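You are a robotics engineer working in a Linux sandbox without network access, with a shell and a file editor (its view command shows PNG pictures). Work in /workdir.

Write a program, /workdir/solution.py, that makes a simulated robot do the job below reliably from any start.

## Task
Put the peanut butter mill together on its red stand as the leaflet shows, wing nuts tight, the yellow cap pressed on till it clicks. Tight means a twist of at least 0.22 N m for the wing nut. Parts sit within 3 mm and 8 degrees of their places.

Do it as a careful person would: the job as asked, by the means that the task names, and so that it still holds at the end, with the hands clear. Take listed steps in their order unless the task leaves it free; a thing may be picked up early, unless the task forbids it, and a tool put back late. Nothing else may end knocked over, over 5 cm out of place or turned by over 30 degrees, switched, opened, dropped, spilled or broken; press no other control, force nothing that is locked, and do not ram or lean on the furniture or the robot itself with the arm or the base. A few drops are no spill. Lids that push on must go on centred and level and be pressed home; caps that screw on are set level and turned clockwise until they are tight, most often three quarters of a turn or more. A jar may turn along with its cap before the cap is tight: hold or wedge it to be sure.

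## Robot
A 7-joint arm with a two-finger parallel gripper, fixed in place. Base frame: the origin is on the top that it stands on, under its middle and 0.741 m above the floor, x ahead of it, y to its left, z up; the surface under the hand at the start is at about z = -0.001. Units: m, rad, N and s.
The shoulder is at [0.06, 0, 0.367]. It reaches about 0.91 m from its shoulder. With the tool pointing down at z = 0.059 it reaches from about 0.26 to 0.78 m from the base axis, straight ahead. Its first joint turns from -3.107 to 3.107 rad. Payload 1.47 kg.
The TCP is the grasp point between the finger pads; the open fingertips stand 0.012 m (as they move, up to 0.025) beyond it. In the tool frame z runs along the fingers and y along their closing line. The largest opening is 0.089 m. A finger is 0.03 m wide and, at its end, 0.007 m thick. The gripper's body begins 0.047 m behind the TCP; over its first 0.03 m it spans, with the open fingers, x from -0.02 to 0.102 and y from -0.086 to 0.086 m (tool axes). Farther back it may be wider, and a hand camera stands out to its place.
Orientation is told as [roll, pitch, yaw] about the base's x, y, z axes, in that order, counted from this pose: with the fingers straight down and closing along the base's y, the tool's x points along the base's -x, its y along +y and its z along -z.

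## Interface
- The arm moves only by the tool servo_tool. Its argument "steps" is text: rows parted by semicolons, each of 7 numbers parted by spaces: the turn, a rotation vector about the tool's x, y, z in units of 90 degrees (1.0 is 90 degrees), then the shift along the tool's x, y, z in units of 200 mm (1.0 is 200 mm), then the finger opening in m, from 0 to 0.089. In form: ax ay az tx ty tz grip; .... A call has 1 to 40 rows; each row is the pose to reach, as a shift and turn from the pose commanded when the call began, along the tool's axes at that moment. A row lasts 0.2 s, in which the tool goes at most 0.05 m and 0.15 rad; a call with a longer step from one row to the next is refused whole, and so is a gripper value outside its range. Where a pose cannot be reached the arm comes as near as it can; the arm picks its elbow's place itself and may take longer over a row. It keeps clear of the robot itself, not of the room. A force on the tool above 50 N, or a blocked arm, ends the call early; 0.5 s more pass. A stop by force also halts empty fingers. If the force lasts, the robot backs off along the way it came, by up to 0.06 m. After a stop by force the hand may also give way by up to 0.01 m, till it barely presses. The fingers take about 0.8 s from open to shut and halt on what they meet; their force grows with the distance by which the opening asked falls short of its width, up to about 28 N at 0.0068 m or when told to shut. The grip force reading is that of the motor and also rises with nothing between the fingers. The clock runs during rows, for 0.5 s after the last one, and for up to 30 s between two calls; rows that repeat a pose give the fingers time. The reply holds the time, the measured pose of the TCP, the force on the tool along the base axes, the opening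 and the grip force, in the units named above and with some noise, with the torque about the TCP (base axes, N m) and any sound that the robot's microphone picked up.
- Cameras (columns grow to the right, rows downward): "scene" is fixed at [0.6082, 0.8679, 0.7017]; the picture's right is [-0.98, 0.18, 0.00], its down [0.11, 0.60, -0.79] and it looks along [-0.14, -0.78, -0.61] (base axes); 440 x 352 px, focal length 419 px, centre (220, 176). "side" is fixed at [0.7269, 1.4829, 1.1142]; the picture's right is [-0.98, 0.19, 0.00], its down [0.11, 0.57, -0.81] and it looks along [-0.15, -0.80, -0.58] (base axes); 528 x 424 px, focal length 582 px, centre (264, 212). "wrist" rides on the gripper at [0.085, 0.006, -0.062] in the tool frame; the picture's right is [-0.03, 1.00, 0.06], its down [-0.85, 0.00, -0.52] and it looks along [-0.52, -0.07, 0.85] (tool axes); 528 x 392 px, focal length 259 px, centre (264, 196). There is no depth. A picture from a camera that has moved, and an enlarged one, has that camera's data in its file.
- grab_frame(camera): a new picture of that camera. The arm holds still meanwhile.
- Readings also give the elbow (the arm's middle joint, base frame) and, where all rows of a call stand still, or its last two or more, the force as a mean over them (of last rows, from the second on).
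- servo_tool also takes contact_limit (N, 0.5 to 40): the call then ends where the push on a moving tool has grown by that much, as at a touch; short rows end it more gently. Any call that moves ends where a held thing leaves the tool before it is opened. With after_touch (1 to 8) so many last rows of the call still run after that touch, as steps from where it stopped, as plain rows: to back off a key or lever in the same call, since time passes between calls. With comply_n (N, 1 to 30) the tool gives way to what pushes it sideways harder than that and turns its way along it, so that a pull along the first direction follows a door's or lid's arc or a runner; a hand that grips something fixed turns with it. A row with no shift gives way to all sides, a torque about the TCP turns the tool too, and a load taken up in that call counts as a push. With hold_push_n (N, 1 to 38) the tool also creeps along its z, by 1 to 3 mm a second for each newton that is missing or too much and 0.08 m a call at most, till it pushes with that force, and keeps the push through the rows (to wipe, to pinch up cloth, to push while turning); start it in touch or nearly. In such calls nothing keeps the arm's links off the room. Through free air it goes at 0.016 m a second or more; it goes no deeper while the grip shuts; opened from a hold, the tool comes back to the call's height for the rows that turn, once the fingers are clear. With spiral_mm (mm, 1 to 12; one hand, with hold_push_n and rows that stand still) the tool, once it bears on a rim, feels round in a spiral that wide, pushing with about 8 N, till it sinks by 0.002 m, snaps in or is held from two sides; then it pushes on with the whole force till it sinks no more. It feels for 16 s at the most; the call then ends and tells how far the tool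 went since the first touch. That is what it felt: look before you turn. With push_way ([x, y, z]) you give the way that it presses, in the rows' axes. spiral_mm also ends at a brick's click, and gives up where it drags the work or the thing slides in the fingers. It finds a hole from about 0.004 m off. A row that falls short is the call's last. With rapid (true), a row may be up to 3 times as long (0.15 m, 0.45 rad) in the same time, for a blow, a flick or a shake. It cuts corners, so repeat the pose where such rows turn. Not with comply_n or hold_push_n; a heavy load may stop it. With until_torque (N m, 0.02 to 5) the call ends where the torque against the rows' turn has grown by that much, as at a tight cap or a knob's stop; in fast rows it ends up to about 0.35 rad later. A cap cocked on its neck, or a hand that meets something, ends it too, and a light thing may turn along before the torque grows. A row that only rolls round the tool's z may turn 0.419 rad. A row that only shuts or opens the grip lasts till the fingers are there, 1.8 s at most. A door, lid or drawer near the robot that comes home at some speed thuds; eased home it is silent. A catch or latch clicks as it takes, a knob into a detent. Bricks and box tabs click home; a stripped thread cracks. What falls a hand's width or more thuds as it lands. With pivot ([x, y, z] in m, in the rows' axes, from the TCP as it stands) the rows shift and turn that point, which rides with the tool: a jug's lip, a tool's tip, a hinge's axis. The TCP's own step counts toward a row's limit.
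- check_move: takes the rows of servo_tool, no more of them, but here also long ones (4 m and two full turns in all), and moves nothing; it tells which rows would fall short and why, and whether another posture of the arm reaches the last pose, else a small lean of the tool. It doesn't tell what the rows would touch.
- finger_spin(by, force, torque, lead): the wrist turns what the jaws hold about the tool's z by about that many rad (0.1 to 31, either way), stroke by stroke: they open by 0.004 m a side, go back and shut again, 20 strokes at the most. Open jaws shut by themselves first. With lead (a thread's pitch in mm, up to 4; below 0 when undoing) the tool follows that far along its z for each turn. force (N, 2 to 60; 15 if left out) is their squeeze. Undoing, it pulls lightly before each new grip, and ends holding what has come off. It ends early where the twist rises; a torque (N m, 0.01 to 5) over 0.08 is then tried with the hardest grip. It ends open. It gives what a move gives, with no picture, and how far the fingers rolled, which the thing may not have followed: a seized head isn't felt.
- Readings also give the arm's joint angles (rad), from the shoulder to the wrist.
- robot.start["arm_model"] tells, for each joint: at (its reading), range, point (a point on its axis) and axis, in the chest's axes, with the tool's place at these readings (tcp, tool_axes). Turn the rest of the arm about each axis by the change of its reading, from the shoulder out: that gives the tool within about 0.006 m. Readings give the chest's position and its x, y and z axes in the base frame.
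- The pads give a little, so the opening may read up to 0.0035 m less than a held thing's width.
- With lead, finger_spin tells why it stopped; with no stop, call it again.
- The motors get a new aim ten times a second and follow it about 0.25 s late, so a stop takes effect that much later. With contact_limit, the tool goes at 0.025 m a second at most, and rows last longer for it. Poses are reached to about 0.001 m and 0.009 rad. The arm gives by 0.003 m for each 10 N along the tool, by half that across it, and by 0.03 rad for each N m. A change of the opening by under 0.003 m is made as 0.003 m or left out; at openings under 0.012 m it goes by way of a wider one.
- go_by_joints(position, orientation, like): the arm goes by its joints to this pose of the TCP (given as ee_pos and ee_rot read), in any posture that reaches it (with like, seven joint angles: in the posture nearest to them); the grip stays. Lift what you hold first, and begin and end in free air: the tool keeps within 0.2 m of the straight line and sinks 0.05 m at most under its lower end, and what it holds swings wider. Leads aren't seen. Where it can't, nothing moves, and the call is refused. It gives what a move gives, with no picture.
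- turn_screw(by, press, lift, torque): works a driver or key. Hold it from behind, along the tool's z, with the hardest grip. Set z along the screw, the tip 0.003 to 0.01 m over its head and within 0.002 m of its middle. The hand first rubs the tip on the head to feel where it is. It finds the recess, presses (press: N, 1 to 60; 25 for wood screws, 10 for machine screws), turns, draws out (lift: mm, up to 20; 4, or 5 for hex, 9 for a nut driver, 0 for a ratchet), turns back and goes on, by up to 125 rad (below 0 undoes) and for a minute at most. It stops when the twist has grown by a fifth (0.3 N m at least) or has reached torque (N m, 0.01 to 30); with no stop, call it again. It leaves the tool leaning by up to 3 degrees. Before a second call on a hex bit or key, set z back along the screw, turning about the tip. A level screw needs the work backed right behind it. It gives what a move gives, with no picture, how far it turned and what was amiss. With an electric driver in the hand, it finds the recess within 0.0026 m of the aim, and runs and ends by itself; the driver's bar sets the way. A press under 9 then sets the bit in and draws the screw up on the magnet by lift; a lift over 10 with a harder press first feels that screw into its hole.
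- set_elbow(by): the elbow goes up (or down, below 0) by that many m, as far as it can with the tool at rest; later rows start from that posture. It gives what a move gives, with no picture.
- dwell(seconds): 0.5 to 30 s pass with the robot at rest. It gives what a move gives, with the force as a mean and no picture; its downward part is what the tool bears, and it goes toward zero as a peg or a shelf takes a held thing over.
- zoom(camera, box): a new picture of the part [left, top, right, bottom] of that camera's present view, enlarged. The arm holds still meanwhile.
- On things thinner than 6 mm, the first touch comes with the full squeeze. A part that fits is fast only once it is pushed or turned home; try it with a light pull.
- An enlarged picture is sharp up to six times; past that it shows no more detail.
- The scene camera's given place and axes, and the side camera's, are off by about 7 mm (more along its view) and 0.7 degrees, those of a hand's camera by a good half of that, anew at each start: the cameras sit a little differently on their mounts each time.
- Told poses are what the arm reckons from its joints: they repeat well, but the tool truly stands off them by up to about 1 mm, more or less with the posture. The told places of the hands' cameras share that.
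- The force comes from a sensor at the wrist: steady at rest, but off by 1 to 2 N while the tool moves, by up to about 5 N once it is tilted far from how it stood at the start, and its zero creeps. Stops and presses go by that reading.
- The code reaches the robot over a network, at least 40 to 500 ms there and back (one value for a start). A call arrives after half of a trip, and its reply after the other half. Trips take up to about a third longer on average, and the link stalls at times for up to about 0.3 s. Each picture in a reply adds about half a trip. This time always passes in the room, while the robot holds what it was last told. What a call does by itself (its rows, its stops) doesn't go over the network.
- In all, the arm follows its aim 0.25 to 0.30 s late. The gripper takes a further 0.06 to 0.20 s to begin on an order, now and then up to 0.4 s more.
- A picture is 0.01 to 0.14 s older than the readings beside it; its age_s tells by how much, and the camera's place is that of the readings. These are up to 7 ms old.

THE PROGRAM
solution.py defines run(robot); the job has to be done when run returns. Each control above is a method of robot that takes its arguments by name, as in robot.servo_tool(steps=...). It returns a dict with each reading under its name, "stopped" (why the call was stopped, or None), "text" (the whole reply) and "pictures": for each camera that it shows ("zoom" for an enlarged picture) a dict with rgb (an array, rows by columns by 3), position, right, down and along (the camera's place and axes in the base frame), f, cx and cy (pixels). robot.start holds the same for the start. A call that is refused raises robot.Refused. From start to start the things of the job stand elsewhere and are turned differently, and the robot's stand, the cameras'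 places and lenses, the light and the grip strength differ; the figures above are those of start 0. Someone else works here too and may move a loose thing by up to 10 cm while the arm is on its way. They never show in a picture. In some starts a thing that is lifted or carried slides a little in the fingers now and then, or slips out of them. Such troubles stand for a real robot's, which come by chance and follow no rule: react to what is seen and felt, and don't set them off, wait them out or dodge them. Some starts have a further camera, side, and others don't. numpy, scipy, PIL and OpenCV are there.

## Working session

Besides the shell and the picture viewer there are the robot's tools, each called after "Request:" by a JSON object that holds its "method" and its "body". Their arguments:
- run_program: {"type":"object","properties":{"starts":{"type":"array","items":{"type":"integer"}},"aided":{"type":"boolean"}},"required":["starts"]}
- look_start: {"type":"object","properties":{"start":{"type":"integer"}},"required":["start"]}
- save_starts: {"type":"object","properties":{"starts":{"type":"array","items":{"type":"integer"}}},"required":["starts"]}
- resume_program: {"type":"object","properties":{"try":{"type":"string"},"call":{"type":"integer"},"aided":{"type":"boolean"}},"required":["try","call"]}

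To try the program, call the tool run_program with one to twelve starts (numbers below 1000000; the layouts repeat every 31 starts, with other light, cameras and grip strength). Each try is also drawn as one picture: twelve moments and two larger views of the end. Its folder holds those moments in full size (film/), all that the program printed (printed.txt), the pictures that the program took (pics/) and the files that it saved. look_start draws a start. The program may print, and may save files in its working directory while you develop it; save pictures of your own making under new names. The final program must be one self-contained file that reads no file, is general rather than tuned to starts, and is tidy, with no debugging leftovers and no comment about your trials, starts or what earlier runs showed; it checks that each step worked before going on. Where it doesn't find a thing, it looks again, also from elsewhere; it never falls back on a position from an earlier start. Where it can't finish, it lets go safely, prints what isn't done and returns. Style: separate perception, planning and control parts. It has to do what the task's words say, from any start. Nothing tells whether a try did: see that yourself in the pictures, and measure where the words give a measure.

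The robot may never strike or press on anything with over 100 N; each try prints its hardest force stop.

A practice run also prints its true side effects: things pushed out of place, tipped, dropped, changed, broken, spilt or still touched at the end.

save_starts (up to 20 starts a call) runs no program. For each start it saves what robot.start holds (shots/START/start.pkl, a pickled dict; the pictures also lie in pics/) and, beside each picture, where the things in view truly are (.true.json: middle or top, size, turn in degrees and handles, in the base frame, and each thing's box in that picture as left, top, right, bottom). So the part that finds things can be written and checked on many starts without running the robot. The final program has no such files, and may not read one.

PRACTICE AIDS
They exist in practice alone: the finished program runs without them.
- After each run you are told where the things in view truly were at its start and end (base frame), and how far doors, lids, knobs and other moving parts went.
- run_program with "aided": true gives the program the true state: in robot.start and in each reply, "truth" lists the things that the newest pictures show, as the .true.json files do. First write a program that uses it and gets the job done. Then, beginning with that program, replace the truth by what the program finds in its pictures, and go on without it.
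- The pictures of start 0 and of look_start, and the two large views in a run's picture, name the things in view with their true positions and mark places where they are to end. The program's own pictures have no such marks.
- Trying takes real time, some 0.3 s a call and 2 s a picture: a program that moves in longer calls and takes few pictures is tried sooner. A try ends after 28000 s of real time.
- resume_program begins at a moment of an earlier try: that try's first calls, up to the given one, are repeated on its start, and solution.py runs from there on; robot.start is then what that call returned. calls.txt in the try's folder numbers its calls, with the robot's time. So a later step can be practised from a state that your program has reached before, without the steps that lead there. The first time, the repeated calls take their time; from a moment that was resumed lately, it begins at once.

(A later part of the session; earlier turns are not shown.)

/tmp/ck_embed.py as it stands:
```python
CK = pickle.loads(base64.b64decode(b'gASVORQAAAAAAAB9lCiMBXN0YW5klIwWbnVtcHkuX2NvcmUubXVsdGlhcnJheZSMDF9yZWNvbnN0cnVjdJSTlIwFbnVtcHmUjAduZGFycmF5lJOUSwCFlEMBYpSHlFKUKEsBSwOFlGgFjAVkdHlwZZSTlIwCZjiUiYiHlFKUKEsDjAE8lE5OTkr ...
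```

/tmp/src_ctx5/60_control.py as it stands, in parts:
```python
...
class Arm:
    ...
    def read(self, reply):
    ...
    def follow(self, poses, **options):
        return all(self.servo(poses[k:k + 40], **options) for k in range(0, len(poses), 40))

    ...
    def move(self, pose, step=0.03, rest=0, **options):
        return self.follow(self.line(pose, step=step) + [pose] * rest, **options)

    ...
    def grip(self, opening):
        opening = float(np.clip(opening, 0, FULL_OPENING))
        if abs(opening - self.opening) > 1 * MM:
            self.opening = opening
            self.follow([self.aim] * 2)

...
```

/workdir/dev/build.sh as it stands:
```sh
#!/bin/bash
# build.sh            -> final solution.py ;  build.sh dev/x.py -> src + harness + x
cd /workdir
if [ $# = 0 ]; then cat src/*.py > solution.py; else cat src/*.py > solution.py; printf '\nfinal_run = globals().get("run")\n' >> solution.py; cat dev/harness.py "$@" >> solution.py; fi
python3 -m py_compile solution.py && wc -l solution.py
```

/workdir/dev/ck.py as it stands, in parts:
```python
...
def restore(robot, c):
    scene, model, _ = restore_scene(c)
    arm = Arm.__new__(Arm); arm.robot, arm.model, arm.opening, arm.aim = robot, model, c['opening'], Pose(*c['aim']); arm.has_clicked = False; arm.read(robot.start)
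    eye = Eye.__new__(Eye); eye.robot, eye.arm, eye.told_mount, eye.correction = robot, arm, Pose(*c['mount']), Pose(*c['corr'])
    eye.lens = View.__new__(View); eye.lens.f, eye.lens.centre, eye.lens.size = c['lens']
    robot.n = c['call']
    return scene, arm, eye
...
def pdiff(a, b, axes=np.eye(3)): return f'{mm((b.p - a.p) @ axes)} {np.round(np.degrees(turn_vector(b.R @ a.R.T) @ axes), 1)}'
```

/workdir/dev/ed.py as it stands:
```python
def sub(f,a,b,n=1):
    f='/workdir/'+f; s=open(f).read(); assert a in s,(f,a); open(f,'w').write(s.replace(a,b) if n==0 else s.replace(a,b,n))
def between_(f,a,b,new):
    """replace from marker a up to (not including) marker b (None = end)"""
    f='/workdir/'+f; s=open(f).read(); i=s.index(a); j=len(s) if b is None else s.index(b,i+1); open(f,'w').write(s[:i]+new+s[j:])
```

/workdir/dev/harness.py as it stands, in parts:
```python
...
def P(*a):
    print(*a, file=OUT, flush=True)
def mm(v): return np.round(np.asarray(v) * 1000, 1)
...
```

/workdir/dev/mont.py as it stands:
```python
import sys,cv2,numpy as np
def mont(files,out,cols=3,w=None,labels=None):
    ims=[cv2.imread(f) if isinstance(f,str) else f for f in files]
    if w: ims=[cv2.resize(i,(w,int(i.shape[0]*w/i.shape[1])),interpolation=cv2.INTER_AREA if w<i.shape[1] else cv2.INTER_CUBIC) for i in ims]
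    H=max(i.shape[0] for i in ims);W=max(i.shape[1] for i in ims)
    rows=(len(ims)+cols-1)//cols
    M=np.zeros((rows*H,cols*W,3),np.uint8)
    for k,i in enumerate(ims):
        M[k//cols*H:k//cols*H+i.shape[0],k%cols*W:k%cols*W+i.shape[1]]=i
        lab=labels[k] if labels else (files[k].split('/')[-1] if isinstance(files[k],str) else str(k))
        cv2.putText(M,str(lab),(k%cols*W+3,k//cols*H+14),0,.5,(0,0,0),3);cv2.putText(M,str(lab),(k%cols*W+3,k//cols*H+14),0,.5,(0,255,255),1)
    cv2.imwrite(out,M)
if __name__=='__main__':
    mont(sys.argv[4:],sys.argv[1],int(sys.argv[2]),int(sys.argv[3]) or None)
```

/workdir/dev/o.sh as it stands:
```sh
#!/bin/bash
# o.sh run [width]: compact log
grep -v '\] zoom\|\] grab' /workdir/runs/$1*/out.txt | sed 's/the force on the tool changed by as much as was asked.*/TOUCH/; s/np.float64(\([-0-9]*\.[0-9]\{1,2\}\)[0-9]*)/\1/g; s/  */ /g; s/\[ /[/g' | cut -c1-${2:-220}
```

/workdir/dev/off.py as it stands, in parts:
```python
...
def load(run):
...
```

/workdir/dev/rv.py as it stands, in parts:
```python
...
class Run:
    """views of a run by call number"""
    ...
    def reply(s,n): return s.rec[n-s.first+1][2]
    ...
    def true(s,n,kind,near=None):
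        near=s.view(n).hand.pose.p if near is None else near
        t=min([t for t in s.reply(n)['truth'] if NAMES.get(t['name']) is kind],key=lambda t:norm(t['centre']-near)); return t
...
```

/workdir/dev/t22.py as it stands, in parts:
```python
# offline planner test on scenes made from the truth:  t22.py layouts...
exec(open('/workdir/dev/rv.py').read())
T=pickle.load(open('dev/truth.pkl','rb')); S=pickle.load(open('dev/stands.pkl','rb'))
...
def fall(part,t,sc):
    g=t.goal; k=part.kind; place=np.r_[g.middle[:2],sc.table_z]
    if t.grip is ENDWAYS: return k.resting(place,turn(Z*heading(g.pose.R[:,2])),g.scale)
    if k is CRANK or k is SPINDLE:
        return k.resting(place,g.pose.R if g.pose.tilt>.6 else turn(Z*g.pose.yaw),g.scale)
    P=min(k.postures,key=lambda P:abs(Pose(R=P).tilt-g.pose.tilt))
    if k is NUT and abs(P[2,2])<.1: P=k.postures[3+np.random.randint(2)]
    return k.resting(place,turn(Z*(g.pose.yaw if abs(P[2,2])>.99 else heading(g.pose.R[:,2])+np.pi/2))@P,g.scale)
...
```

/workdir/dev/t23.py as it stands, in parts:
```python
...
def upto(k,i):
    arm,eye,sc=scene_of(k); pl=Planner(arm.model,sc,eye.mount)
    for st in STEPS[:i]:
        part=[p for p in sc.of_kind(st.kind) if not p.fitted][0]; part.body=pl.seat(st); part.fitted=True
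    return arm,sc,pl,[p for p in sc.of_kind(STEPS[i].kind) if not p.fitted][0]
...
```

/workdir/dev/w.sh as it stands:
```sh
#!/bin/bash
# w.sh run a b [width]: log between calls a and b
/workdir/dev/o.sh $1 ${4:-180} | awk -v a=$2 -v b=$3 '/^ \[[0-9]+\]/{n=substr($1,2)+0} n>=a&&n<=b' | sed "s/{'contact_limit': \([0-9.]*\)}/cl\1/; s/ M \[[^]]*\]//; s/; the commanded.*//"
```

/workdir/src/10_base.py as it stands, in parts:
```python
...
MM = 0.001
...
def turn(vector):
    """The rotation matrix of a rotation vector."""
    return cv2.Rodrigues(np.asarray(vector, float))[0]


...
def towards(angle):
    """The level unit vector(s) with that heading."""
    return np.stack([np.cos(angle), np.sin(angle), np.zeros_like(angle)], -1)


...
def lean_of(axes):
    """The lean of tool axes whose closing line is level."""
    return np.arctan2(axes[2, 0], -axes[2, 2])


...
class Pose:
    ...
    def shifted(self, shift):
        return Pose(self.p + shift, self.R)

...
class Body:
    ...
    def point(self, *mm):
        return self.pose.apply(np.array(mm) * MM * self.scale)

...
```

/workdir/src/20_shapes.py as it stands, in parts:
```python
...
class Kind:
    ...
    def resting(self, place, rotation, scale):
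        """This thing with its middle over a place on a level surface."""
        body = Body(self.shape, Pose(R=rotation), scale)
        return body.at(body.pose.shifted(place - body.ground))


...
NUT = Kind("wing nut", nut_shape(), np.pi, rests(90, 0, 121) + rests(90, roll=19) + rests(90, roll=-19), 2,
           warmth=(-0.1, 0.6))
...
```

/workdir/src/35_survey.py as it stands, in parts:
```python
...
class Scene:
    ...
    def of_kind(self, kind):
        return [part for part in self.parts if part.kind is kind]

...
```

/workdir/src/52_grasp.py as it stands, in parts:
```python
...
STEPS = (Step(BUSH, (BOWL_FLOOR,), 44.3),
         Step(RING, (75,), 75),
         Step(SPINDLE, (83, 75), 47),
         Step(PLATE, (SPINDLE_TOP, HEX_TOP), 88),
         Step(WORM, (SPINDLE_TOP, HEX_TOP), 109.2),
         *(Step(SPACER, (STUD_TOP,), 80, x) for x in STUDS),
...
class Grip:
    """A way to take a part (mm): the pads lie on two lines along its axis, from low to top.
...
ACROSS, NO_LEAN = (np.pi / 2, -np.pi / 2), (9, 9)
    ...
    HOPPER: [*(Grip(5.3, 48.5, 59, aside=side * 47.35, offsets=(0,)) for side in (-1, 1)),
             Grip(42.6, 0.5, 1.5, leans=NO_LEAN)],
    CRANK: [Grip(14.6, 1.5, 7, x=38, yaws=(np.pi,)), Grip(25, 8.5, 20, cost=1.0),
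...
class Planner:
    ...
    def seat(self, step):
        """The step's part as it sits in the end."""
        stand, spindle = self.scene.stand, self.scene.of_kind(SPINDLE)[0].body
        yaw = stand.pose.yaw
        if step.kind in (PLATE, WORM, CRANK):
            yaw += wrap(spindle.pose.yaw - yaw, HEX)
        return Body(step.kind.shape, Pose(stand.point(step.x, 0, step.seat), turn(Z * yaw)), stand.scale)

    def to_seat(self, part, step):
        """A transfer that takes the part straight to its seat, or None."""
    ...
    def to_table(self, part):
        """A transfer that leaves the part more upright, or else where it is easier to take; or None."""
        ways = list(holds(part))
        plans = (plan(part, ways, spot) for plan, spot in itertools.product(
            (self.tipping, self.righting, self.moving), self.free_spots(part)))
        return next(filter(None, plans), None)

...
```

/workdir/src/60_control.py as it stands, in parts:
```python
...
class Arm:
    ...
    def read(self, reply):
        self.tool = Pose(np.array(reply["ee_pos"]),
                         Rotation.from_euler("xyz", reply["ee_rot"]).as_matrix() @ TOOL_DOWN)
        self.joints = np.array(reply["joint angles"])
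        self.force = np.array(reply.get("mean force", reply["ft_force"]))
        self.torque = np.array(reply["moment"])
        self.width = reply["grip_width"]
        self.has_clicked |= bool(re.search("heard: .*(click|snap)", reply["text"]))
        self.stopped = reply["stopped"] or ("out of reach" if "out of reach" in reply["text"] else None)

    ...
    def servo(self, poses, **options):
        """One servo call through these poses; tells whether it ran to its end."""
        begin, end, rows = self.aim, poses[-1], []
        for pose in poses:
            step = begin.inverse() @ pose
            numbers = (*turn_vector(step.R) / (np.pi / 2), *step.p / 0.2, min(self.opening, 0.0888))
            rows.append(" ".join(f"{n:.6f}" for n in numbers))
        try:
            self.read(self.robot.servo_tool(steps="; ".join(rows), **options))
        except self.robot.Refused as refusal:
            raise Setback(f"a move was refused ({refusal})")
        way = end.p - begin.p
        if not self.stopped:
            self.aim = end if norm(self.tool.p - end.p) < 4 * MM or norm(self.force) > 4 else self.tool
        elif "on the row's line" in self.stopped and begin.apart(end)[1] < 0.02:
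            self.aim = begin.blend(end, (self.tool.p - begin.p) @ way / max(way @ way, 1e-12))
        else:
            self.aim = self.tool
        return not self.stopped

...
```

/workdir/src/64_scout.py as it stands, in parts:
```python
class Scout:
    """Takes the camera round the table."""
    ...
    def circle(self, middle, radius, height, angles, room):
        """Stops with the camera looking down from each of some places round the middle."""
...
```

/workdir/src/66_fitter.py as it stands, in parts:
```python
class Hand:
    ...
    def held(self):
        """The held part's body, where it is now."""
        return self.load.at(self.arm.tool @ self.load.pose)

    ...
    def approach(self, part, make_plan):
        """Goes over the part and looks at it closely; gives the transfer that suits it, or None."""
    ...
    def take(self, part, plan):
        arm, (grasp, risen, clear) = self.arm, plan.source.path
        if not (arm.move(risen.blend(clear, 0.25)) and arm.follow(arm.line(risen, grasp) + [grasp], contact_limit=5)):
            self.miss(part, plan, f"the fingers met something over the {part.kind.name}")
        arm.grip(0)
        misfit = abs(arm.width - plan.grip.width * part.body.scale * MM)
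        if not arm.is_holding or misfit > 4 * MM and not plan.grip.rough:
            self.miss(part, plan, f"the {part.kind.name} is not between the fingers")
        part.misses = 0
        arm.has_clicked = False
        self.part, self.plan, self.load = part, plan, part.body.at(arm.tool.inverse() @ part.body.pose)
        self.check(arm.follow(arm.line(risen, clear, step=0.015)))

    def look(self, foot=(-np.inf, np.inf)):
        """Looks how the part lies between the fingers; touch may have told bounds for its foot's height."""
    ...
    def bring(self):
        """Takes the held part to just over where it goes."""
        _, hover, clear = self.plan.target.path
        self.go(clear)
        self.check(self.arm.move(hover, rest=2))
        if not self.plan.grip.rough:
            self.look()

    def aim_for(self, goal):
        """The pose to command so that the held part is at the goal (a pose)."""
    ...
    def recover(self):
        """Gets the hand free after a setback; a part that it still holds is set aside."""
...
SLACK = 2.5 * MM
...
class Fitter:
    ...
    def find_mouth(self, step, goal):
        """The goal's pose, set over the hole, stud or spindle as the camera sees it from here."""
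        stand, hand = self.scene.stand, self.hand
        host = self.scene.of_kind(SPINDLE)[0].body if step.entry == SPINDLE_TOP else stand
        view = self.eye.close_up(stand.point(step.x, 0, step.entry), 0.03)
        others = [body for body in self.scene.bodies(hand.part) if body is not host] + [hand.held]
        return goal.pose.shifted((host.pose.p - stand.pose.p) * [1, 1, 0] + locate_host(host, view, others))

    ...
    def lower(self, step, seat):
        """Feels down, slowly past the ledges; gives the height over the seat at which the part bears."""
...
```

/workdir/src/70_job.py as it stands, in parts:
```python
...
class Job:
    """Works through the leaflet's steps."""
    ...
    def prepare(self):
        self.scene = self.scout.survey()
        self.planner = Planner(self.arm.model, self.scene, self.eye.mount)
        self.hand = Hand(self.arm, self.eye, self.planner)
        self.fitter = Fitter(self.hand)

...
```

```bash
cd /workdir && cat > dev/t31.py <<'E'
# t31.py kindname posture r... : chain length by yaw for a part lying alone at radius r
import sys; args=sys.argv[1:]; sys.argv=['x']; exec(open('/workdir/dev/t23.py').read())
i=[i for i,s in enumerate(STEPS) if args[0] in s.kind.name][0]; kind=STEPS[i].kind
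for r in map(float,args[2:]):
    o=[]
    for yaw in circle(12):
        arm,sc,pl,part=upto(0,i)
        for p in sc.parts:
            if not p.fitted: p.body=None
        part.body=kind.resting(np.r_[.06+r*np.cos(.45),r*np.sin(.45),sc.table_z],turn(Z*(yaw+.45+np.pi/2))@kind.postures[int(args[1])],sc.scale); ws=[]
        for k in range(6):
            t=pl.to_seat(part,STEPS[i]); ok=bool(t); t=t or pl.to_table(part)
            if t: ws.append('%.0f'%t.grip.width)
            if ok or not t: break
            part.body=fall(part,t,sc)
        o.append('%d:%s%s'%(round(np.degrees(yaw)),'>'.join(ws),'' if ok else 'X'))
    print(kind.name,args[1],r,' '.join(o),flush=True)
E
(python3 dev/t31.py hopper 1 .68 .74 .8 .85 > /tmp/a.txt & python3 dev/t31.py spindle 0 .55 .65 .72 .78 > /tmp/b.txt; python3 dev/t31.py crank 1 .2 .5 .72 >> /tmp/b.txt; wait; cat /tmp/a.txt /tmp/b.txt); python3 - <<'E'
import pickle,numpy as np,collections
T=pickle.load(open('/workdir/dev/truth.pkl','rb')); d=collections.defaultdict(list)
for k in T:
    for t in T[k]: d[t['name']].append(np.hypot(t['centre'][0]-.06,t['centre'][1]))
for n,v in d.items(): print(n,np.percentile(v,[0,10,50,90,100]).round(2))
E
```

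```text
hopper 1 0.68 0:5>5 30:5>5 60:5 90:5 120:5 150:5 180:5 210:5 240:5 270:5 300:5 330:5>5
hopper 1 0.74 0:X 30:X 60:5 90:5 120:5 150:5 180:5 210:5 240:5 270:5 300:5 330:X
hopper 1 0.8 0:X 30:X 60:5>5 90:5 120:5 150:5 180:5 210:5 240:5 270:5 300:5>5 330:X
hopper 1 0.85 0:X 30:X 60:X 90:5>5 120:5 150:5 180:5 210:5 240:5 270:5>5 300:X 330:X
spindle 0 0.55 0:12 30:12 60:12 90:12 120:12 150:12 180:12>12 210:12 240:12>12 270:12 300:12 330:12
spindle 0 0.65 0:12>12 30:12>12 60:12 90:12 120:12 150:12 180:12>12 210:12 240:12 270:12 300:12 330:12>12
spindle 0 0.72 0:12>12 30:12>12 60:12>12 90:X 120:12 150:12 180:12>12 210:12 240:12 270:X 300:12>12 330:12>12
spindle 0 0.78 0:12>12 30:12>12 60:X 90:X 120:12>12 150:12 180:12>12 210:12 240:12>12 270:X 300:X 330:12>12
crank 1 0.2 0:24>25 30:24>25 60:25>15 90:25>15 120:25>15 150:24>24>25 180:24>15 210:24>15 240:24>25 270:24>25 300:24>25 330:24>25
crank 1 0.5 0:24>25 30:24>25 60:24>25 90:24>25 120:24>25 150:24>25 180:25>15 210:24>25 240:24>25 270:24>25 300:24>25 330:24>25
crank 1 0.72 0:24>25 30:24>25 60:24>25 90:24>25 120:24>25 150:24>25 180:24>15 210:24>25 240:25>25 270:25>25 300:24>25 330:24>25
brass bush [0.22 0.28 0.52 0.72 0.77]
white thrust ring [0.13 0.35 0.55 0.64 0.79]
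mill spindle [0.26 0.48 0.58 0.68 0.74]
toothed grinding plate [0.28 0.32 0.58 0.79 0.82]
feed worm [0.24 0.31 0.52 0.77 0.84]
red upper plate [0.17 0.18 0.29 0.54 0.75]
black spacer [0.14 0.24 0.4  0.62 0.75]
blue spring [0.1  0.21 0.32 0.66 0.76]
steel hopper [0.3  0.51 0.7  0.8  0.84]
mill crank [0.13 0.27 0.42 0.55 0.72]
wing nut [0.1  0.3  0.43 0.64 0.78]
yellow end cap [0.16 0.19 0.31 0.64 0.7 ]
leaflet [0.57 0.58 0.67 0.69 0.69]
spindle block [0.26 0.35 0.57 0.64 0.68]
```

```bash
cd /workdir && cat > /tmp/e.py <<'E'
exec(open('/workdir/dev/ed.py').read())
f='src/52_grasp.py'
sub(f,"Grip(42.6, 0.5, 1.5, leans=NO_LEAN)]","Grip(42.6, 0.5, 1.5, offsets=(0, 12, -12), leans=NO_LEAN)]")
E
python3 /tmp/e.py; python3 dev/t31.py hopper 1 .74 .8 .85; dev/w.sh 028_start66 385 450 | grep -v '^ \[' | cut -c1-140
```

```text
hopper 1 0.74 0:X 30:X 60:5 90:5 120:5 150:5 180:5 210:5 240:5 270:5 300:5 330:X
hopper 1 0.8 0:X 30:X 60:5>5 90:5 120:5 150:5 180:5 210:5 240:5 270:5 300:5>5 330:X
hopper 1 0.85 0:X 30:X 60:X 90:5>5 120:5 150:5 180:5 210:5 240:5 270:5>5 300:X 330:X
gap 4.0 [0.4 0.4] d[-0. 0.2 -0.5] yaw 8.0 tilt 0
gap 4.6 [-0.2 0.3] d[-0.4 0.2 -1.1] yaw 8.0 tilt 0
gap 4.0 [0.2 0.6] d[-0.9 -0. -0.5] yaw 9.0 tilt 0
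gap 3.8 [0.5 -0. ] d[-0.2 0.6 -1.3] yaw 9.0 tilt 0
gap 5.6 [-0. -0.3] d[-0.7 0.9 -1.1] yaw 9.0 tilt 0
inhand True [0.6 -0.2 0. ] [0. -0. 0.2] [0.82 0.87] d[-0.5 1.3 -1.2] yaw 9.0 tilt 0
gap 4.7 [0.2 0. ] d[0.1 1.5 -1.2] yaw 9.0 tilt 0
gap 4.3 [0.3 0.5] d[0.1 1. -0.8] yaw 9.0 tilt 0
gap 5.0 [0.4 0.6] d[-0.1 0.9 -0.5] yaw 9.0 tilt 0
gap 3.8 [0.1 0.5] d[0.2 1. -1.3] yaw 9.0 tilt 2
gap 5.6 [0.1 0.6] d[-0.7 0.9 -1.1] yaw 8.0 tilt 2
inhand True [-0.1 -0.2 0. ] [0. 0. -0.] [0.77 0.88] d[-0.3 1.3 -1. ] yaw 8.0 tilt 2
gap 5.0 [0. 0.5] d[0.3 1.1 -0.5] yaw 7.0 tilt 2
gap 3.9 [-0.1 -0.8] d[-0.6 1.3 -1.4] yaw 5.0 tilt 0
gap 5.8 [-0.3 0. ] d[-0.3 1.5 -1.3] yaw 2.0 tilt 0
PRINT Setback: the wing nut does not go down to its seat.
inhand True [-0.7 0. 0. ] [0. 0. -0.8] [0.63 0.96] d[1. -1.1 -0.5] yaw -40.0 tilt 87
refit True [3. -2.3 0. ] [12.3 15. 0.9] [0.82 1. ] d[0.8 -0.2 -1. ] yaw -39.0 tilt 90
===== 10 wing nut call 436
refit True [-0.2 -0.1 0. ] [-0.2 -0.2 -0.2] [0.85 1. ] d[1. -0.1 -1. ] yaw -39.0 tilt 90
take [l-0.04 y91 c0.0 > l1.16 y-92 c0.5 =1.0] w21.6
 REFUSED go_by_joints it found no way there; nothing moved
```

```bash
cd /workdir && dev/w.sh 028_start66 340 392 | grep -v 'go_by' | cut -c1-140 | tail -42;  dev/w.sh 028_start66 450 490 | grep -v '^ \[' | cut -c1-140; ls runs/028_start66/ | grep -E 'o_0(3[6-9]|4[0-8])' | tr '\n' ' '
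```

```text
 [352] servo t543 cl5 [360.3 366.1 25.3] F [0.7 0.2 0.4] w 30.8 0.0 
 [353] servo t544 [360.3 366. 25.2] F [0.6 0.4 0.5] w 14.8 28.4 
 [354] servo t546 [360.2 366.6 95.3] F [0.7 0.3 0.4] w 14.8 27.9 
 [356] servo t549 [445.2 139.2 172.3] F [0.8 0.4 0.5] w 14.8 28.4 
inhand True [0.1 0.5 0. ] [0. 0. -0.] [0.74 0.88] d[1.3 0. 0.5] yaw 93.0 tilt 0
host [-0.9 -1.4 -0. ] [0.8 0.06]
 [359] servo t551 [445.3 141.8 160.9] F [0.5 0.4 0.5] w 14.8 27.7 
 [360] servo t555 cl5 [445.3 141.8 140.2] F [0.5 0.1 0.6] w 14.8 27.9 stopped in row 15: TOUCH
gap 12.2 [0.3 0.4] d[1.2 0.4 0.6] yaw 93.0 tilt 0
 [361] servo t556 [445.2 141.7 142.9] F [0.7 0.3 0.5] w 14.8 28.3 
 [362] servo t557 [445.1 141.7 142.9] F [0.7 0.4 0.5] w 14.8 27.7 
 [363] servo t559 cl5 [445.4 141.6 128.1] F [1.1 0.2 0.8] w 14.8 28.0 stopped in row 10: TOUCH
gap 0.1 [0.5 0.2] d[1.1 0.6 0.7] yaw 93.0 tilt 0
 [364] servo t560 [445.3 141.6 128.1] F [1. 0.3 0.6] w 22.0 0.0 
 [365] servo t562 [445.2 141.2 232.1] F [0.2 0.2 0.4] w 22.0 0.1 
seated True [1.2 1.9 0. ] [0. 0. -0.] [0.79 0.83] d[1.8 2.5 0.8] yaw 93.0 tilt 0
===== 10 wing nut call 366
 [367] dwell t563 {'seconds': 0.5} [445.6 141.1 232.2] F [0.4 0.1 0.6] w 22.0 0.1 
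 [368] servo t565 [445.6 141.1 232.2] F [0.4 0.1 0.6] w 52.8 0.0 
refit True [-0.6 2.5 -0. ] [-0.9 -0.6 0.6] [0.82 1. ] d[1.1 -0.1 0. ] yaw -58.0 tilt 90
take [l0.20 y1 c0.8 > l-1.37 y72 c0.0 =1.6] w38
 [372] servo t570 [336.7 165.5 51.4] F [0.5 0.8 0.6] w 52.8 0.1 
 [373] servo t572 cl5 [337.5 164.9 27. ] F [0.9 0.5 0.7] w 52.8 0.2 
 [374] servo t573 [337.4 164.8 27.1] F [0.6 0.3 0.9] w 36.4 28.3 
 [375] servo t575 [336.5 166. 97.1] F [0.6 0.3 0.5] w 36.4 27.7 
 [379] servo t582 [549.5 248. 161.8] F [-0.1 0.2 1.4] w 36.4 28.4 
inhand True [-0.2 0.5 0. ] [-0. 0. -1.4] [0.82 0.96] d[-0.2 0.7 -0.4] yaw 8.0 tilt 0
host [1.1 0.5 -0. ] [0.56 0.05]
 [382] servo t584 [550.3 246.8 150.6] F [0.1 0.3 1.1] w 36.4 27.0 
 [383] servo t586 cl2.5 [550.2 247. 145.5] F [0.1 0.1 2.2] w 36.4 28.4 stopped in row 7: TOUCH
gap 4.6 [0.2 -0.1] d[0.2 0.7 -1.1] yaw 8.0 tilt 0
 [384] servo t587 [550.2 247.2 147.7] F [0.1 0.3 1.2] w 36.4 28.1 
inhand True [0.2 0.2 0. ] [0. -0. 0.] [0.82 0.88] d[-0.1 0.6 -0.3] yaw 8.0 tilt 0
 [386] servo t588 [550.3 247.2 147.7] F [0. 0.3 1.3] w 36.4 27.8 
 [387] servo t590 cl2.5 [550.2 247.6 144.9] F [-0.1 0.8 1.5] w 36.4 28.5 stopped in row 6: TOUCH
gap 4.0 [0.4 0.4] d[-0. 0.2 -0.5] yaw 8.0 tilt 0
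 [388] servo t591 [550.2 247.3 148.2] F [0.2 0.4 0.9] w 36.4 28.3 
 [389] servo t592 [551. 246.9 147.9] F [0.2 0.3 1.1] w 36.4 28.0 
 [390] servo t594 cl2.5 [550.6 247.6 145.5] F [0.2 0.3 1.6] w 36.4 28.2 stopped in row 6: TOUCH
gap 4.6 [-0.2 0.3] d[-0.4 0.2 -1.1] yaw 8.0 tilt 0
 [391] servo t595 [550.7 247.1 148.5] F [0.1 0.2 1.1] w 36.4 28.0 
 [392] servo t596 [548.4 247.5 148.4] F [-0.3 -0.1 1.1] w 36.4 27.7 
refit True [-8.4 -8.2 -18. ] [66.7 -60.5 -3.6] [0.86 1. ] d[1. 0.7 -0.2] yaw 47.0 tilt 0
refit True [-0.1 0.3 0. ] [0. 0. 0.1] [0.85 1. ] d[1. 0.4 -0.2] yaw 47.0 tilt 0
take [l0.00 y87 c0.0 > l0.00 y0 c0.0 =0.1] w38
inhand True [0.3 0.5 0. ] [-0. -0. 0.3] [0.83 0.97] d[1.7 -0.2 0.2] yaw -66.0 tilt 0
host [-0.3 -0.8 -0. ] [0.79 0.23]
gap 2.9 [-0. -0.1] d[1. 0.7 0.6] yaw -66.0 tilt 0
inhand True [0.3 -0.3 0. ] [0. 0. -0.5] [0.82 0.96] d[1.2 0.6 0.5] yaw -66.0 tilt 0
gap 3.2 [-0. 0.2] d[1. 0.5 0.3] yaw -66.0 tilt 0
gap 4.3 [0.6 0.4] d[1.4 0.3 0.2] yaw -66.0 tilt 1
gap 0.8 [-0.2 -0. ] d[1.2 -0.3 -0.3] yaw -66.0 tilt 0
seated True [-0.7 0.6 0. ] [0. 0. 0.] [0.86 0.97] d[0. 0.5 0.5] yaw -66.0 tilt 0
seated True [0.6 0.1 0. ] [0. 0. -0.2] [0.86 0.96] d[0.7 -0.2 0.5] yaw -66.0 tilt 0
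o_0366_after.jpg o_0380_held.jpg o_0381_host.jpg o_0385_held.jpg o_0401_held.jpg o_0417_held.jpg o_0431_held.jpg o_0466_held.jpg o_0467_host.jpg o_0471_held.jpg o_0482_after.jpg o_0485_after.jpg 
```

```bash
cd /workdir && cat > dev/gaps.sh <<'E'
#!/bin/bash
# gaps.sh 'regex of step numbers' runs... : lean and gap sequences
k=$1; shift
for p in "$@"; do for r in /workdir/runs/$p*; do echo -n "$(basename $r | sed s/_start/./): "; grep -v '^  \[' $r/out.txt | awk -v k="^($k)\$" '/^=====/{on=($2 ~ k); n=$2} on&&/^take/{l=$6; f=1} on&&/^host/{if(f)printf(" |%s %s:",n,l); f=0} on&&/^gap/{printf(" %s",$2)} END{print ""}'; done; done
E
chmod +x dev/gaps.sh; dev/gaps.sh '10|11' 025 028; cat > /tmp/x.py <<'E'
exec(open('/workdir/dev/rv.py').read())
R=Run('runs/028_start66')
for n in (380,385,401,417,466,471,482,485): print(n,mm(R.true(n,NUT)['centre']))
print([mm(t['centre']) for t in R.reply(482)['truth'] if 'spacer' in t['name'] or 'spring' in t['name']], mm(R.scene.stand.point(-72.3,0,136)))
for n in range(383,425):
    r=R.reply(n)
    if R.rec[n][0]=='servo_tool' and 'contact_limit' in R.rec[n][1]: print(n,mm(r['ee_pos']),r['ft_force'], mm(R.true(n,NUT,r['ee_pos']*np.ones(3))['centre']) if r.get('truth') else '')
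E
python3 /tmp/x.py; python3 dev/mont.py v/a.png 3 400 runs/028_start66/o_0381_host.jpg runs/028_start66/o_0385_held.jpg runs/028_start66/o_0467_host.jpg
```

```text
025.51:  |10 l1.57: 1.2 |11 l1.57: 1.0
025.53:  |10 l1.37: 0.8 |11 l1.37: 3.9 2.3
025.62:  |10 l-1.37: 3.6 4.4 3.3 3.5 4.2 4.0 3.9 4.8 -0.1
025.67: 
025.79:  |10 l0.00: -0.5 |11 l0.00: 0.2
025.92:  |10 l1.37: 0.5 |11 l1.57: 10.5 11.1 10.8 10.3 11.1 10.1
028.62:  |10 l-1.37: -0.2 |11 l0.00: -0.5
028.63:  |10 l1.57: 0.8 |11 l1.17: 0.7
028.65:  |10 l0.00: 4.9 4.7 4.8 4.1 4.1 4.9 4.6 4.5 4.5 -1.4 |11 l-1.37: 0.0
028.66:  |10 l-1.37: 4.6 4.0 4.6 4.0 3.8 5.6 4.7 4.3 5.0 3.8 5.6 5.0 3.9 5.8 |10 l0.00: 2.9 3.2 4.3 0.8 |11 l0.00: 2.9 3.0 3.3 2.5 3.2 2.7 3.7 0.3
028.67:  |10 l1.17: -0.1 |11 l1.57: -0.4
028.92:  |10 l1.37: 0.7 |11 l1.57: 0.5
380 [553. 228. 155.]
385 [554. 227. 141.]
401 [553. 226. 140.]
417 [555. 228. 140.]
466 [555. 227. 155.]
471 [554. 229. 141.]
482 [553. 228. 135.]
485 [553. 228. 135.]
[array([554., 228.,  84.]), array([447., 142., 109.]), array([446., 140.,  84.]), array([554., 229., 109.])] [553.  227.5 128.7]
383 [550.2 247.  145.5] [0.1, 0.1, 2.2] [554. 227. 138.]
387 [550.2 247.6 144.9] [-0.1, 0.8, 1.5] [554. 227. 138.]
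390 [550.6 247.6 145.5] [0.2, 0.3, 1.6] [554. 227. 138.]
393 [549.  247.8 144.9] [0.9, 0.6, 1.5] [552. 227. 138.]
396 [550.3 248.2 144.7] [-0.7, 0.4, 1.2] [554. 228. 137.]
399 [549.8 245.9 146.5] [-0.4, 0.1, 1.7] [553. 226. 139.]
403 [551.2 248.9 145.6] [-0.3, -0.3, 1.3] [555. 229. 138.]
406 [549.2 247.4 145.2] [0.9, 0.5, 1.7] [553. 227. 138.]
409 [551.4 247.5 145.9] [0.1, 0.2, 1.6] [555. 227. 139.]
412 [549.1 249.4 144.7] [0.1, 0.3, 1.2] [553. 229. 137.]
415 [552.2 248.5 146.5] [-0.1, -0.1, 2.0] [555. 228. 139.]
419 [548.7 248.4 145.9] [0.5, 0.4, 1.9] [552. 228. 139.]
422 [551.4 249.2 144.8] [-1.6, -1.0, 1.0] [553. 229. 137.]
```

View /workdir/v/a.png

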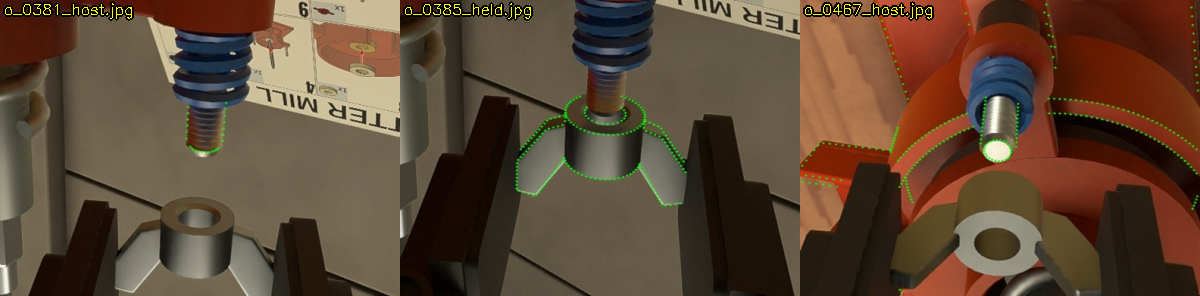

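```bash
cd /workdir && dev/gaps.sh '[0-9]|12|13|14' 025 028 | sed 's/ l[-0-9.]*:/:/g'; cat dev/e15.py | head -30; cat dev/res.sh
```

```text
025.51:  |0: -0.4 |1: 0.3 |2: -0.3 |3: 0.2 |4: -0.2 |5: 36.9 20.7 16.1 3.6 0.5 |6: 0.8 |7: 0.9 |8: 1.1 |9: 0.8 |12: 9.8 8.3 9.4 9.6 2.6 2.9 2.5 3.1 2.7 3.1 0.0 |13: 0.3 |14: -0.3
025.53:  |0: 19.1 19.6 -0.7 |1: -0.0 |2: 0.0 |3: 0.2 |4: -0.4 |5: 37.3 0.1 |6: 0.4 |7: 10.5 11.1 11.2 11.1 10.3 11.0 11.6 11.2 10.5 11.6 9.8 10.8 9.8 10.1 11.2 |7: 0.3 |8: 25.7 25.5 24.4 25.5 25.3 25.3 9.3 -2.1 |9: -0.3 |12: -5.8 |13: -0.5 |14: -0.4
025.62:  |0: -0.2 |1: 0.1 |2: 0.1 |3: -0.1 |4: 0.0 |5: 1.0 |6: 0.7 |7: 0.4 |8: 13.6 13.4 13.3 13.4 13.2 1.2 |9: -0.4
025.67:  |0: -0.0 |1: -0.0 |2: 0.1 |3: 0.5 |4: -0.0 |5: 0.4 |6: 0.5 |7: 20.0 0.7 |8: 12.2 11.4 11.0 10.6 10.6 10.6 10.6 10.6 10.5 10.4 10.3 10.0 9.8 |8: 18.5 3.6 6.1 5.9 5.7 5.9 5.9 7.1 6.1 5.7 5.7 8.8 5.8 5.6 5.7 5.6 5.8 5.5 1.8
025.79:  |0: -0.0 |1: 0.0 |2: 0.9 |3: -1.0 |4: 0.4 |5: 0.4 |6: 0.9 |7: 0.7 |8: 0.7 |9: 1.1 |12: -0.7 |13: 0.1 |14: -0.1
025.92:  |0: -1.2 |1: 0.0 |2: 0.2 |3: 0.1 |4: 0.2 |5: 0.7 |6: 0.6 |7: 1.0 |8: 0.8 |9: 27.8 27.8 27.5 27.4 27.7 27.7 24.8 24.8 24.7 24.7 24.5 24.4 24.5 24.4 24.5 24.3 24.3 24.2 24.0 |9: -0.3
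028.62:  |0: -0.0 |1: 0.3 |2: -0.1 |3: -0.1 |4: -0.1 |5: 0.9 |6: 0.2 |7: 37.5 37.2 37.6 33.6 31.2 36.3 37.2 37.2 33.5 33.9 |7: 35.2 20.9 1.2 |8: 0.5 |9: 0.5
028.63:  |0: 0.1 |1: 0.1 |2: 0.5 |3: 0.7 |4: 0.2 |5: 0.3 |6: 1.0 |7: 0.7 |8: 0.7 |9: 1.0 |12: 1.2 |13: 0.4 |14: 0.5
028.65:  |0: -0.6 |1: 0.2 |2: 0.0 |3: 0.1 |4: -0.4 |5: 54.0 53.7 55.3 53.9 53.8 55.4 55.3 54.3 55.4 0.9 |6: 38.5 37.5 0.1 |7: 1.3 |8: 29.6 29.5 15.0 1.5 |9: 28.5 28.6 28.7 28.7 28.5 28.4 28.4 28.6 0.8 |12: 0.4 |13: -0.0 |14: 0.2
028.66:  |0: -0.1 |1: -0.6 |2: -0.2 |3: 0.3 |4: -0.9 |5: 37.4 0.4 |6: 0.1 |7: 0.9 |8: 31.2 1.6 |9: 12.2 0.1 |12: 0.6 |13: -0.5 |14: -0.4
028.67:  |0: 18.8 -0.3 |1: 0.2 |2: 0.1 |3: 0.4 |4: -0.3 |5: 0.6 |6: 0.6 |7: 0.5 |8: 0.7 |9: -0.1 |12: 0.6 |13: -0.3 |14: -0.1
028.92:  |0: -0.4 |1: 0.2 |2: 0.0 |3: 0.2 |4: 0.2 |5: 54.0 0.8 |6: 0.8 |7: 21.1 1.4 |8: 1.1 |9: 1.0 |12: -0.3 |13: 0.5 |14: -0.0
RESTS = {'up': np.eye(3), 'flat': turn(X*np.pi/2), 'r+': turn(X*np.pi/2)@turn(Z*.35), 'r-': turn(X*np.pi/2)@turn(-Z*.35), 'c': turn(X*np.radians(121))}
def setup(robot):
    job = Job.__new__(Job); job.scene, job.arm, job.eye = restore(robot, CK); job.scout = Scout(job.arm, job.eye); job.placed = {}; job.hand = None
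    job.scout.survey = lambda: job.scene; job.prepare(); return job
def nut_state(robot, job, part, near):
    arm, sc = job.arm, job.scene
    robot.grab_frame(camera='wrist'); t = min((t for t in robot.truth if t['name'] == 'wing nut'), key=lambda t: norm(t['centre'] - near))
    c = np.r_[t['centre'][:2], sc.table_z]; arm.move(Pose(c + .1*Z, leaning(arm.model.bearing(c)))); v = job.eye.close_up(c + .008*Z, .035); res = []
    for name, R in RESTS.items():
        g = [NUT.resting(c, turn(Z*np.radians(t['yaw'] + d))@R, sc.scale) for d in (0, 180)]
        res.append((*best_fit(NUT, g, [v], sc.bodies(part), 6*MM, 1*MM), name))
    s, b, name = max(res, key=lambda r: r[0]); part.body = b; roll = np.arcsin(b.pose.R[2, 0])
    P('STATE', name, round(s, 2), 'roll', round(np.degrees(roll)), 'true tilt', t['tilt'], 'size', t['size'], t.get('foot_top_z')); return name[0] if name[0] in 'uc' else 'r' if abs(roll) > .15 else 'f'
def tool_at(sc, p, axes, width, clear=1.5*MM, ahead=0):
    tip = p + ahead*axes[:, 0]; low = tip[2] - PAD_HALF*abs(axes[2, 0]); tip = tip + axes[:, 2]*(sc.table_z + clear - low)/axes[2, 2]
    return Pose(tip - fingertip(width)*axes[:, 2], axes)
def pick(arm, g, opening):
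    arm.grip(opening); arm.move(g.shifted(.04*Z)); arm.move(g, .01, rest=2); arm.grip(0); P('PICK w', mm(arm.width), 'F', arm.force); t = arm.tool; arm.move(g.shifted(.04*Z), .015); return t

def main(robot):
    job = setup(robot); arm, sc = job.arm, job.scene
    part = max(sc.of_kind(NUT), key=lambda p: p.body.middle[0]); home = np.r_[.47, -.2, sc.table_z]; job.hand.go(Pose(part.body.middle + .1*Z, leaning(0))); near = part.body.middle
    br = arm.model.bearing(home); count = {}
    def put(b, t, lean, opening, touch, extra=0):
        axes = leaning(br, lean); R = axes @ t.R.T @ b.pose.R
        end = NUT.resting(home, R, sc.scale).pose @ b.pose.inverse() @ t; gap = job.planner.room(part).for_hand(end, arm.width)
        arm.move(end.shifted(.03*Z)); w = arm.width
        if touch: arm.feel(end.shifted(-.004*Z), 1.5, 1*MM)
        else: arm.move(end.shifted((max(0, -gap) + extra)*Z), .006, rest=2)
        P('  DOWN gap', mm(gap), 'w', mm(w), mm(arm.width), mm(arm.tool.p - end.p), 'F', arm.force); arm.grip(opening)
#!/bin/bash
# res.sh runs/NNN_x/ck_name.pkl dev/x.py : build with an embedded checkpoint CK
cd /workdir
python3 -c "
import base64,pickle,sys
b=open('$1','rb').read(); print('CK = pickle.loads(base64.b64decode(%r))'%base64.b64encode(b)); print('call',pickle.loads(b)['call'],file=sys.stderr)" > /tmp/ck_embed.py
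shift; dev/build.sh dev/ck.py /tmp/ck_embed.py "$@"
```

```bash
cd /workdir && dev/o.sh 028_start65 | awk '/^=====/{on=($2==5||$2==9||$2==10)} on' | grep -E '^(=====|take|inhand|host|seated|gap)|contact_limit' | sed "s/{'contact_limit': \([0-9.]*\)}/cl\1/; s/ M \[[^]]*\]//; s/ w [0-9].*//; s/ yaw.*//" | awk '/^ \[/{l=$0; next} /^gap/{print $0, l; next} {print}' | cut -c1-130 | head -48; ls runs/028_start65/o_*host* | xargs -n1 basename | tr '\n' ' '
```

```text
===== 5 black spacer call 151
take [l0.80 y-103 c1.4 > l0.80 y-152 c0.8 =3.0] w18
inhand True [-0.1 -0.6 0. ] [0. -0. -0.] [0.83 0.93] d[-0.2 0.7 -0.6]
host [0.5 -0.2 -0. ] [0.69 0.18]
gap 54.0 [-0.2 0.9] d[0. 0.4 -0. ]  [169] servo t280 cl5 [478.4 99.6 161.8] F [0. 0.3 0.4]
inhand True [0.2 0.3 0. ] [-0. 0. -0.] [0.82 0.93] d[-0.2 -0.5 0.2]
gap 53.7 [-0.2 1.2] d[0.1 0.1 -0.7]  [173] servo t285 cl5 [478.4 99.5 161.5] F [0. 0.4 0. ]
gap 55.3 [0.1 -0.1] d[-0.2 0.4 -0.3]  [176] servo t288 cl5 [479.7 98.2 163.1] F [0.3 0. 0. ]
gap 53.9 [0. 0.6] d[-0.2 -0.3 0.1]  [179] servo t293 cl5 [477.6 98.9 161.7] F [0.3 1.1 0.4]
gap 53.8 [-0.2 0.3] d[0.1 0. 0.2]  [182] servo t296 cl5 [478.4 99.6 161.6] F [-0.2 0.5 0. ]
gap 55.4 [-0. 0.1] d[-0.1 0.2 -0.4]  [185] servo t300 cl5 [478.6 97.4 163.2] F [0.3 0.3 0.1]
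inhand True [-0.3 0.1 0. ] [0. 0. 0.] [0.82 0.94] d[0.1 0.5 -0.3]
gap 55.3 [0.5 -0.4] d[0.4 -0.3 -0.3]  [189] servo t305 cl5 [480.4 99.1 163.1] F [0.4 0.2 -0.2]
gap 54.3 [-0.1 1.1] d[-0.1 0.3 -0.3]  [192] servo t309 cl5 [477.9 98.5 162.1] F [0.3 0.6 0. ]
gap 55.4 [-0.4 0.2] d[0.2 0.2 -0.4]  [195] servo t313 cl5 [479.6 97.6 163.2] F [0.1 0.2 0. ]
gap 0.9 [0.1 0.1] d[-0.2 0.2 0.1]  [198] servo t320 cl5 [478. 99.6 108.7] F [0. 0.3 0.2]
seated True [-0.6 1.4 0. ] [0. 0. -0.] [0.89 0.79] d[-0.7 1.5 1. ]
===== 9 blue spring call 277
take [l-0.20 y3 c0.0 > l-0.20 y-35 c0.5 =1.1] w15.7
inhand True [-0.2 -0.2 0. ] [-0. 0. -0.] [0.8 0.89] d[0.8 0.4 -0.1]
host [0.3 -0.1 -0. ] [0.64 0.11]
gap 28.5 [0.2 -0.3] d[0.5 0.7 0.4]  [292] servo t494 cl5 [359.4 5.6 160.9] F [-0.3 0.2 0.5]
inhand True [-0. -0.1 0. ] [-0. 0. 0.] [0.79 0.89] d[0.6 0.4 0.7]
gap 28.6 [0.5 -0.2] d[0.2 0.6 0.3]  [296] servo t499 cl5 [359.6 5.6 161. ] F [-0.2 0.6 0.1]
gap 28.7 [0.8 0.4] d[-0.1 0. 0.2]  [299] servo t503 cl5 [360.9 6.2 161.1] F [0. 0.3 0.3]
gap 28.7 [0.2 -0.1] d[0.5 0.5 0.2]  [302] servo t507 cl5 [358.3 5.7 161.1] F [-0.3 0.1 0.4]
gap 28.5 [0.8 0.4] d[-0.1 0. 0.4]  [305] servo t511 cl5 [359.9 7.2 160.9] F [-0.5 0.2 0.5]
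gap 28.4 [0.1 0.5] d[0.6 -0.1 0.5]  [308] servo t515 cl5 [359.2 5.3 160.8] F [-0.2 0.2 0.2]
inhand True [0.4 -0.1 0. ] [0. 0. -0.] [0.79 0.89] d[1. -0.3 -0. ]
gap 28.4 [0.5 0.2] d[1.2 -0.8 0.5]  [312] servo t520 cl5 [360.9 6.7 160.8] F [-0.4 0.2 0.3]
gap 28.6 [0.2 0.7] d[0.5 -0.3 0.3]  [315] servo t524 cl5 [358.6 5.2 161. ] F [-0.2 0.4 0.4]
gap 0.8 [0.3 -0.1] d[0.4 -0.5 0.1]  [318] servo t531 cl5 [360.7 4.4 133.2] F [-0.2 0.5 0.4]
seated True [1. -1. 0.] [-0. -0. 0.] [0.87 0.83] d[1.5 -1.4 0.9]
===== 10 wing nut call 321
take [l-0.20 y-50 c0.5 > l-0.20 y-60 c0.0 =1.8] w24.183133418914863
take [l-0.03 y147 c0.0 > l1.16 y-92 c0.5 =1.2] w21.6
take [l0.00 y-86 c0.0 > l0.00 y-2 c0.0 =0.0] w38
inhand True [0.1 -0. 0. ] [0. 0. 0.3] [0.8 1. ] d[0.4 0.3 -0.2]
host [-0. -0.3 -0. ] [0.6 0.19]
gap 4.9 [0.4 -0.4] d[0.9 0.6 0.2]  [373] servo t630 cl2.5 [473.1 93.2 162.5] F [-0.2 0.3 0.4]
inhand True [0. -0.2 0. ] [0. -0. -0.1] [0.81 1. ] d[1. 0.4 -0.1]
gap 4.7 [0.8 -0.2] d[0.6 0.3 0.4]  [377] servo t635 cl2.5 [473.5 93.3 162.3] F [-0.6 0.5 0.3]
gap 4.8 [0.5 0.2] d[0.9 -0.1 0.3]  [380] servo t639 cl2.5 [474.2 93.7 162.4] F [-0.3 0.5 0.3]
gap 4.1 [0.4 0.3] d[0.9 -0.1 -0. ]  [383] servo t643 cl2.5 [472.2 93.8 161.7] F [-0.5 0.6 0.2]
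gap 4.1 [0.3 0.4] d[1. -0.2 1. ]  [386] servo t647 cl2.5 [473.1 94.9 161.7] F [-0.3 0. -0.1]
gap 4.9 [0.3 0.4] d[1.1 -0.3 0.2]  [389] servo t651 cl2.5 [473. 92.9 162.5] F [-0.2 0.1 0.2]
inhand True [0.2 0.1 0. ] [0. 0. 0.3] [0.79 1. ] d[1.5 -0. 0.2]
gap 4.6 [0.4 0.2] d[1. -0. 0.5]  [393] servo t656 cl2.5 [474.3 94.8 162.2] F [-0.2 0.2 -0.4]
o_0069_host.jpg o_0088_host.jpg o_0105_host.jpg o_0123_host.jpg o_0145_host.jpg o_0167_host.jpg o_0215_host.jpg o_0244_host.jpg o_0262_host.jpg o_0290_host.jpg o_0371_host.jpg o_0472_host.jpg o_0545_host.jpg o_0563_host.jpg o_0581_host.jpg 
```

```bash
cd /workdir && cat > dev/e16.py <<'E'
def setup(robot):
    job = Job.__new__(Job); job.scene, job.arm, job.eye = restore(robot, CK); job.scout = Scout(job.arm, job.eye); job.placed = {}; job.hand = None
    job.scout.survey = lambda: job.scene; job.prepare(); return job
def main(robot):
    job = setup(robot); arm, sc, hand, fit, pl = job.arm, job.scene, job.hand, job.fitter, job.planner
    for step in (STEPS[10], STEPS[8], STEPS[5]):
        for part in sc.of_kind(step.kind):
            plan = hand.approach(part, lambda: pl.to_seat(part, step))
            if plan: break
        hand.take(part, plan); hand.bring(); seat = fit.find_mouth(step, plan.goal); P('#####', step.kind.name, lean_of(plan.target.path[0].R))
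        over = (step.rise * sc.scale + 4 * MM) * Z
        for k, r in enumerate((0, 1, 1, 1.5, 1.5, 2, 2, 3, 3)):
            other = seat.shifted(r * MM * towards(np.array(k * 2.4))); aim = hand.aim_for(other)
            arm.move(aim.shifted(over), rest=2); gap = fit.lower(step, other); o = ['R', r, 'gap', mm(gap)]
            if gap > SLACK:
                t = robot.time; arm.follow([arm.aim] * 2, hold_push_n=5, spiral_mm=4, push_way=(-Z @ arm.aim.R).round(4).tolist())
                o += ['spiral', mm(hand.held.pose.p - seat.p), round(robot.time - t), 'tilt', np.degrees(hand.held.pose.tilt).round(1)]; P('TEXT', robot.last['text'][:0] + str(robot.last['stopped'])); arm.aim = arm.tool
            arm.move(Pose(np.r_[arm.aim.p[:2], aim.p[2] + over[2]], arm.aim.R), .01, rest=1); b = hand.held; hand.look(); P(*o, 'slid', pdiff(b.pose, hand.held.pose))
        hand.recover()
E
dev/res.sh runs/025_start53/ck_0.pkl dev/e16.py
```

```text
2415 solution.pycall 56
```

Request:
{"method": "resume_program", "body": {"try": "025_start53", "call": 56, "aided": true}}

```text
start 53: the program ran to its end; ended at 549 s after 197 calls; force stops 0; side effects: none; picture: runs/029_start53/film.png
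truly, at the start (base frame, m): brass bush middle [0.414, 0.195, 0.011], turned 132.0 degrees; white thrust ring middle [0.691, 0.126, 0.0], turned 58.0 degrees; mill spindle middle [0.713, 0.344, 0.079], turned 158.0 degrees; toothed grinding plate middle [0.642, 0.478, 0.006], turned 164.0 degrees; feed worm middle [0.847, 0.289, 0.028], turned 40.0 degrees; red upper plate middle [0.309, 0.242, 0.009], turned -131.0 degrees; black spacer middle [0.498, 0.345, 0.005], turned -48.0 degrees; blue spring middle [0.566, 0.299, 0.004], turned -16.0 degrees; black spacer middle [0.507, -0.029, 0.005], turned -84.0 degrees; blue spring middle [0.283, -0.134, 0.004], turned -138.0 degrees; steel hopper middle [0.833, 0.193, 0.025], turned -35.0 degrees; mill crank middle [0.663, 0.007, 0.025], turned 49.0 degrees; wing nut middle [0.441, -0.124, 0.005], turned 40.0 degrees; wing nut middle [0.349, -0.105, 0.005], turned 40.0 degrees; yellow end cap middle [0.639, 0.275, 0.004], turned 119.0 degrees
truly, at the end (base frame, m): brass bush middle [0.414, 0.195, 0.011], turned 132.0 degrees; white thrust ring middle [0.691, 0.126, 0.0], turned 58.0 degrees; mill spindle middle [0.713, 0.344, 0.079], turned 158.0 degrees; toothed grinding plate middle [0.642, 0.478, 0.006], turned 164.0 degrees; feed worm middle [0.847, 0.289, 0.028], turned 40.0 degrees; red upper plate middle [0.309, 0.242, 0.009], turned -131.0 degrees; black spacer middle [0.498, 0.345, 0.005], turned -48.0 degrees; blue spring middle [0.566, 0.299, 0.004], turned -16.0 degrees; black spacer middle [0.366, 0.003, 0.005], turned 23.0 degrees; blue spring middle [0.262, -0.313, 0.004], turned -170.0 degrees; steel hopper middle [0.833, 0.193, 0.025], turned -35.0 degrees; mill crank middle [0.663, 0.007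, 0.025], turned 49.0 degrees; wing nut middle [0.441, -0.124, 0.005], turned 40.0 degrees; wing nut middle [0.409, -0.314, 0.004], turned 48.0 degrees; yellow end cap middle [0.639, 0.275, 0.004], turned 119.0 degrees; leaflet middle [0.74, -0.153, 0.125], turned -138.0 degrees
calls 253 real 557 cpu 22 sim 549.1
```

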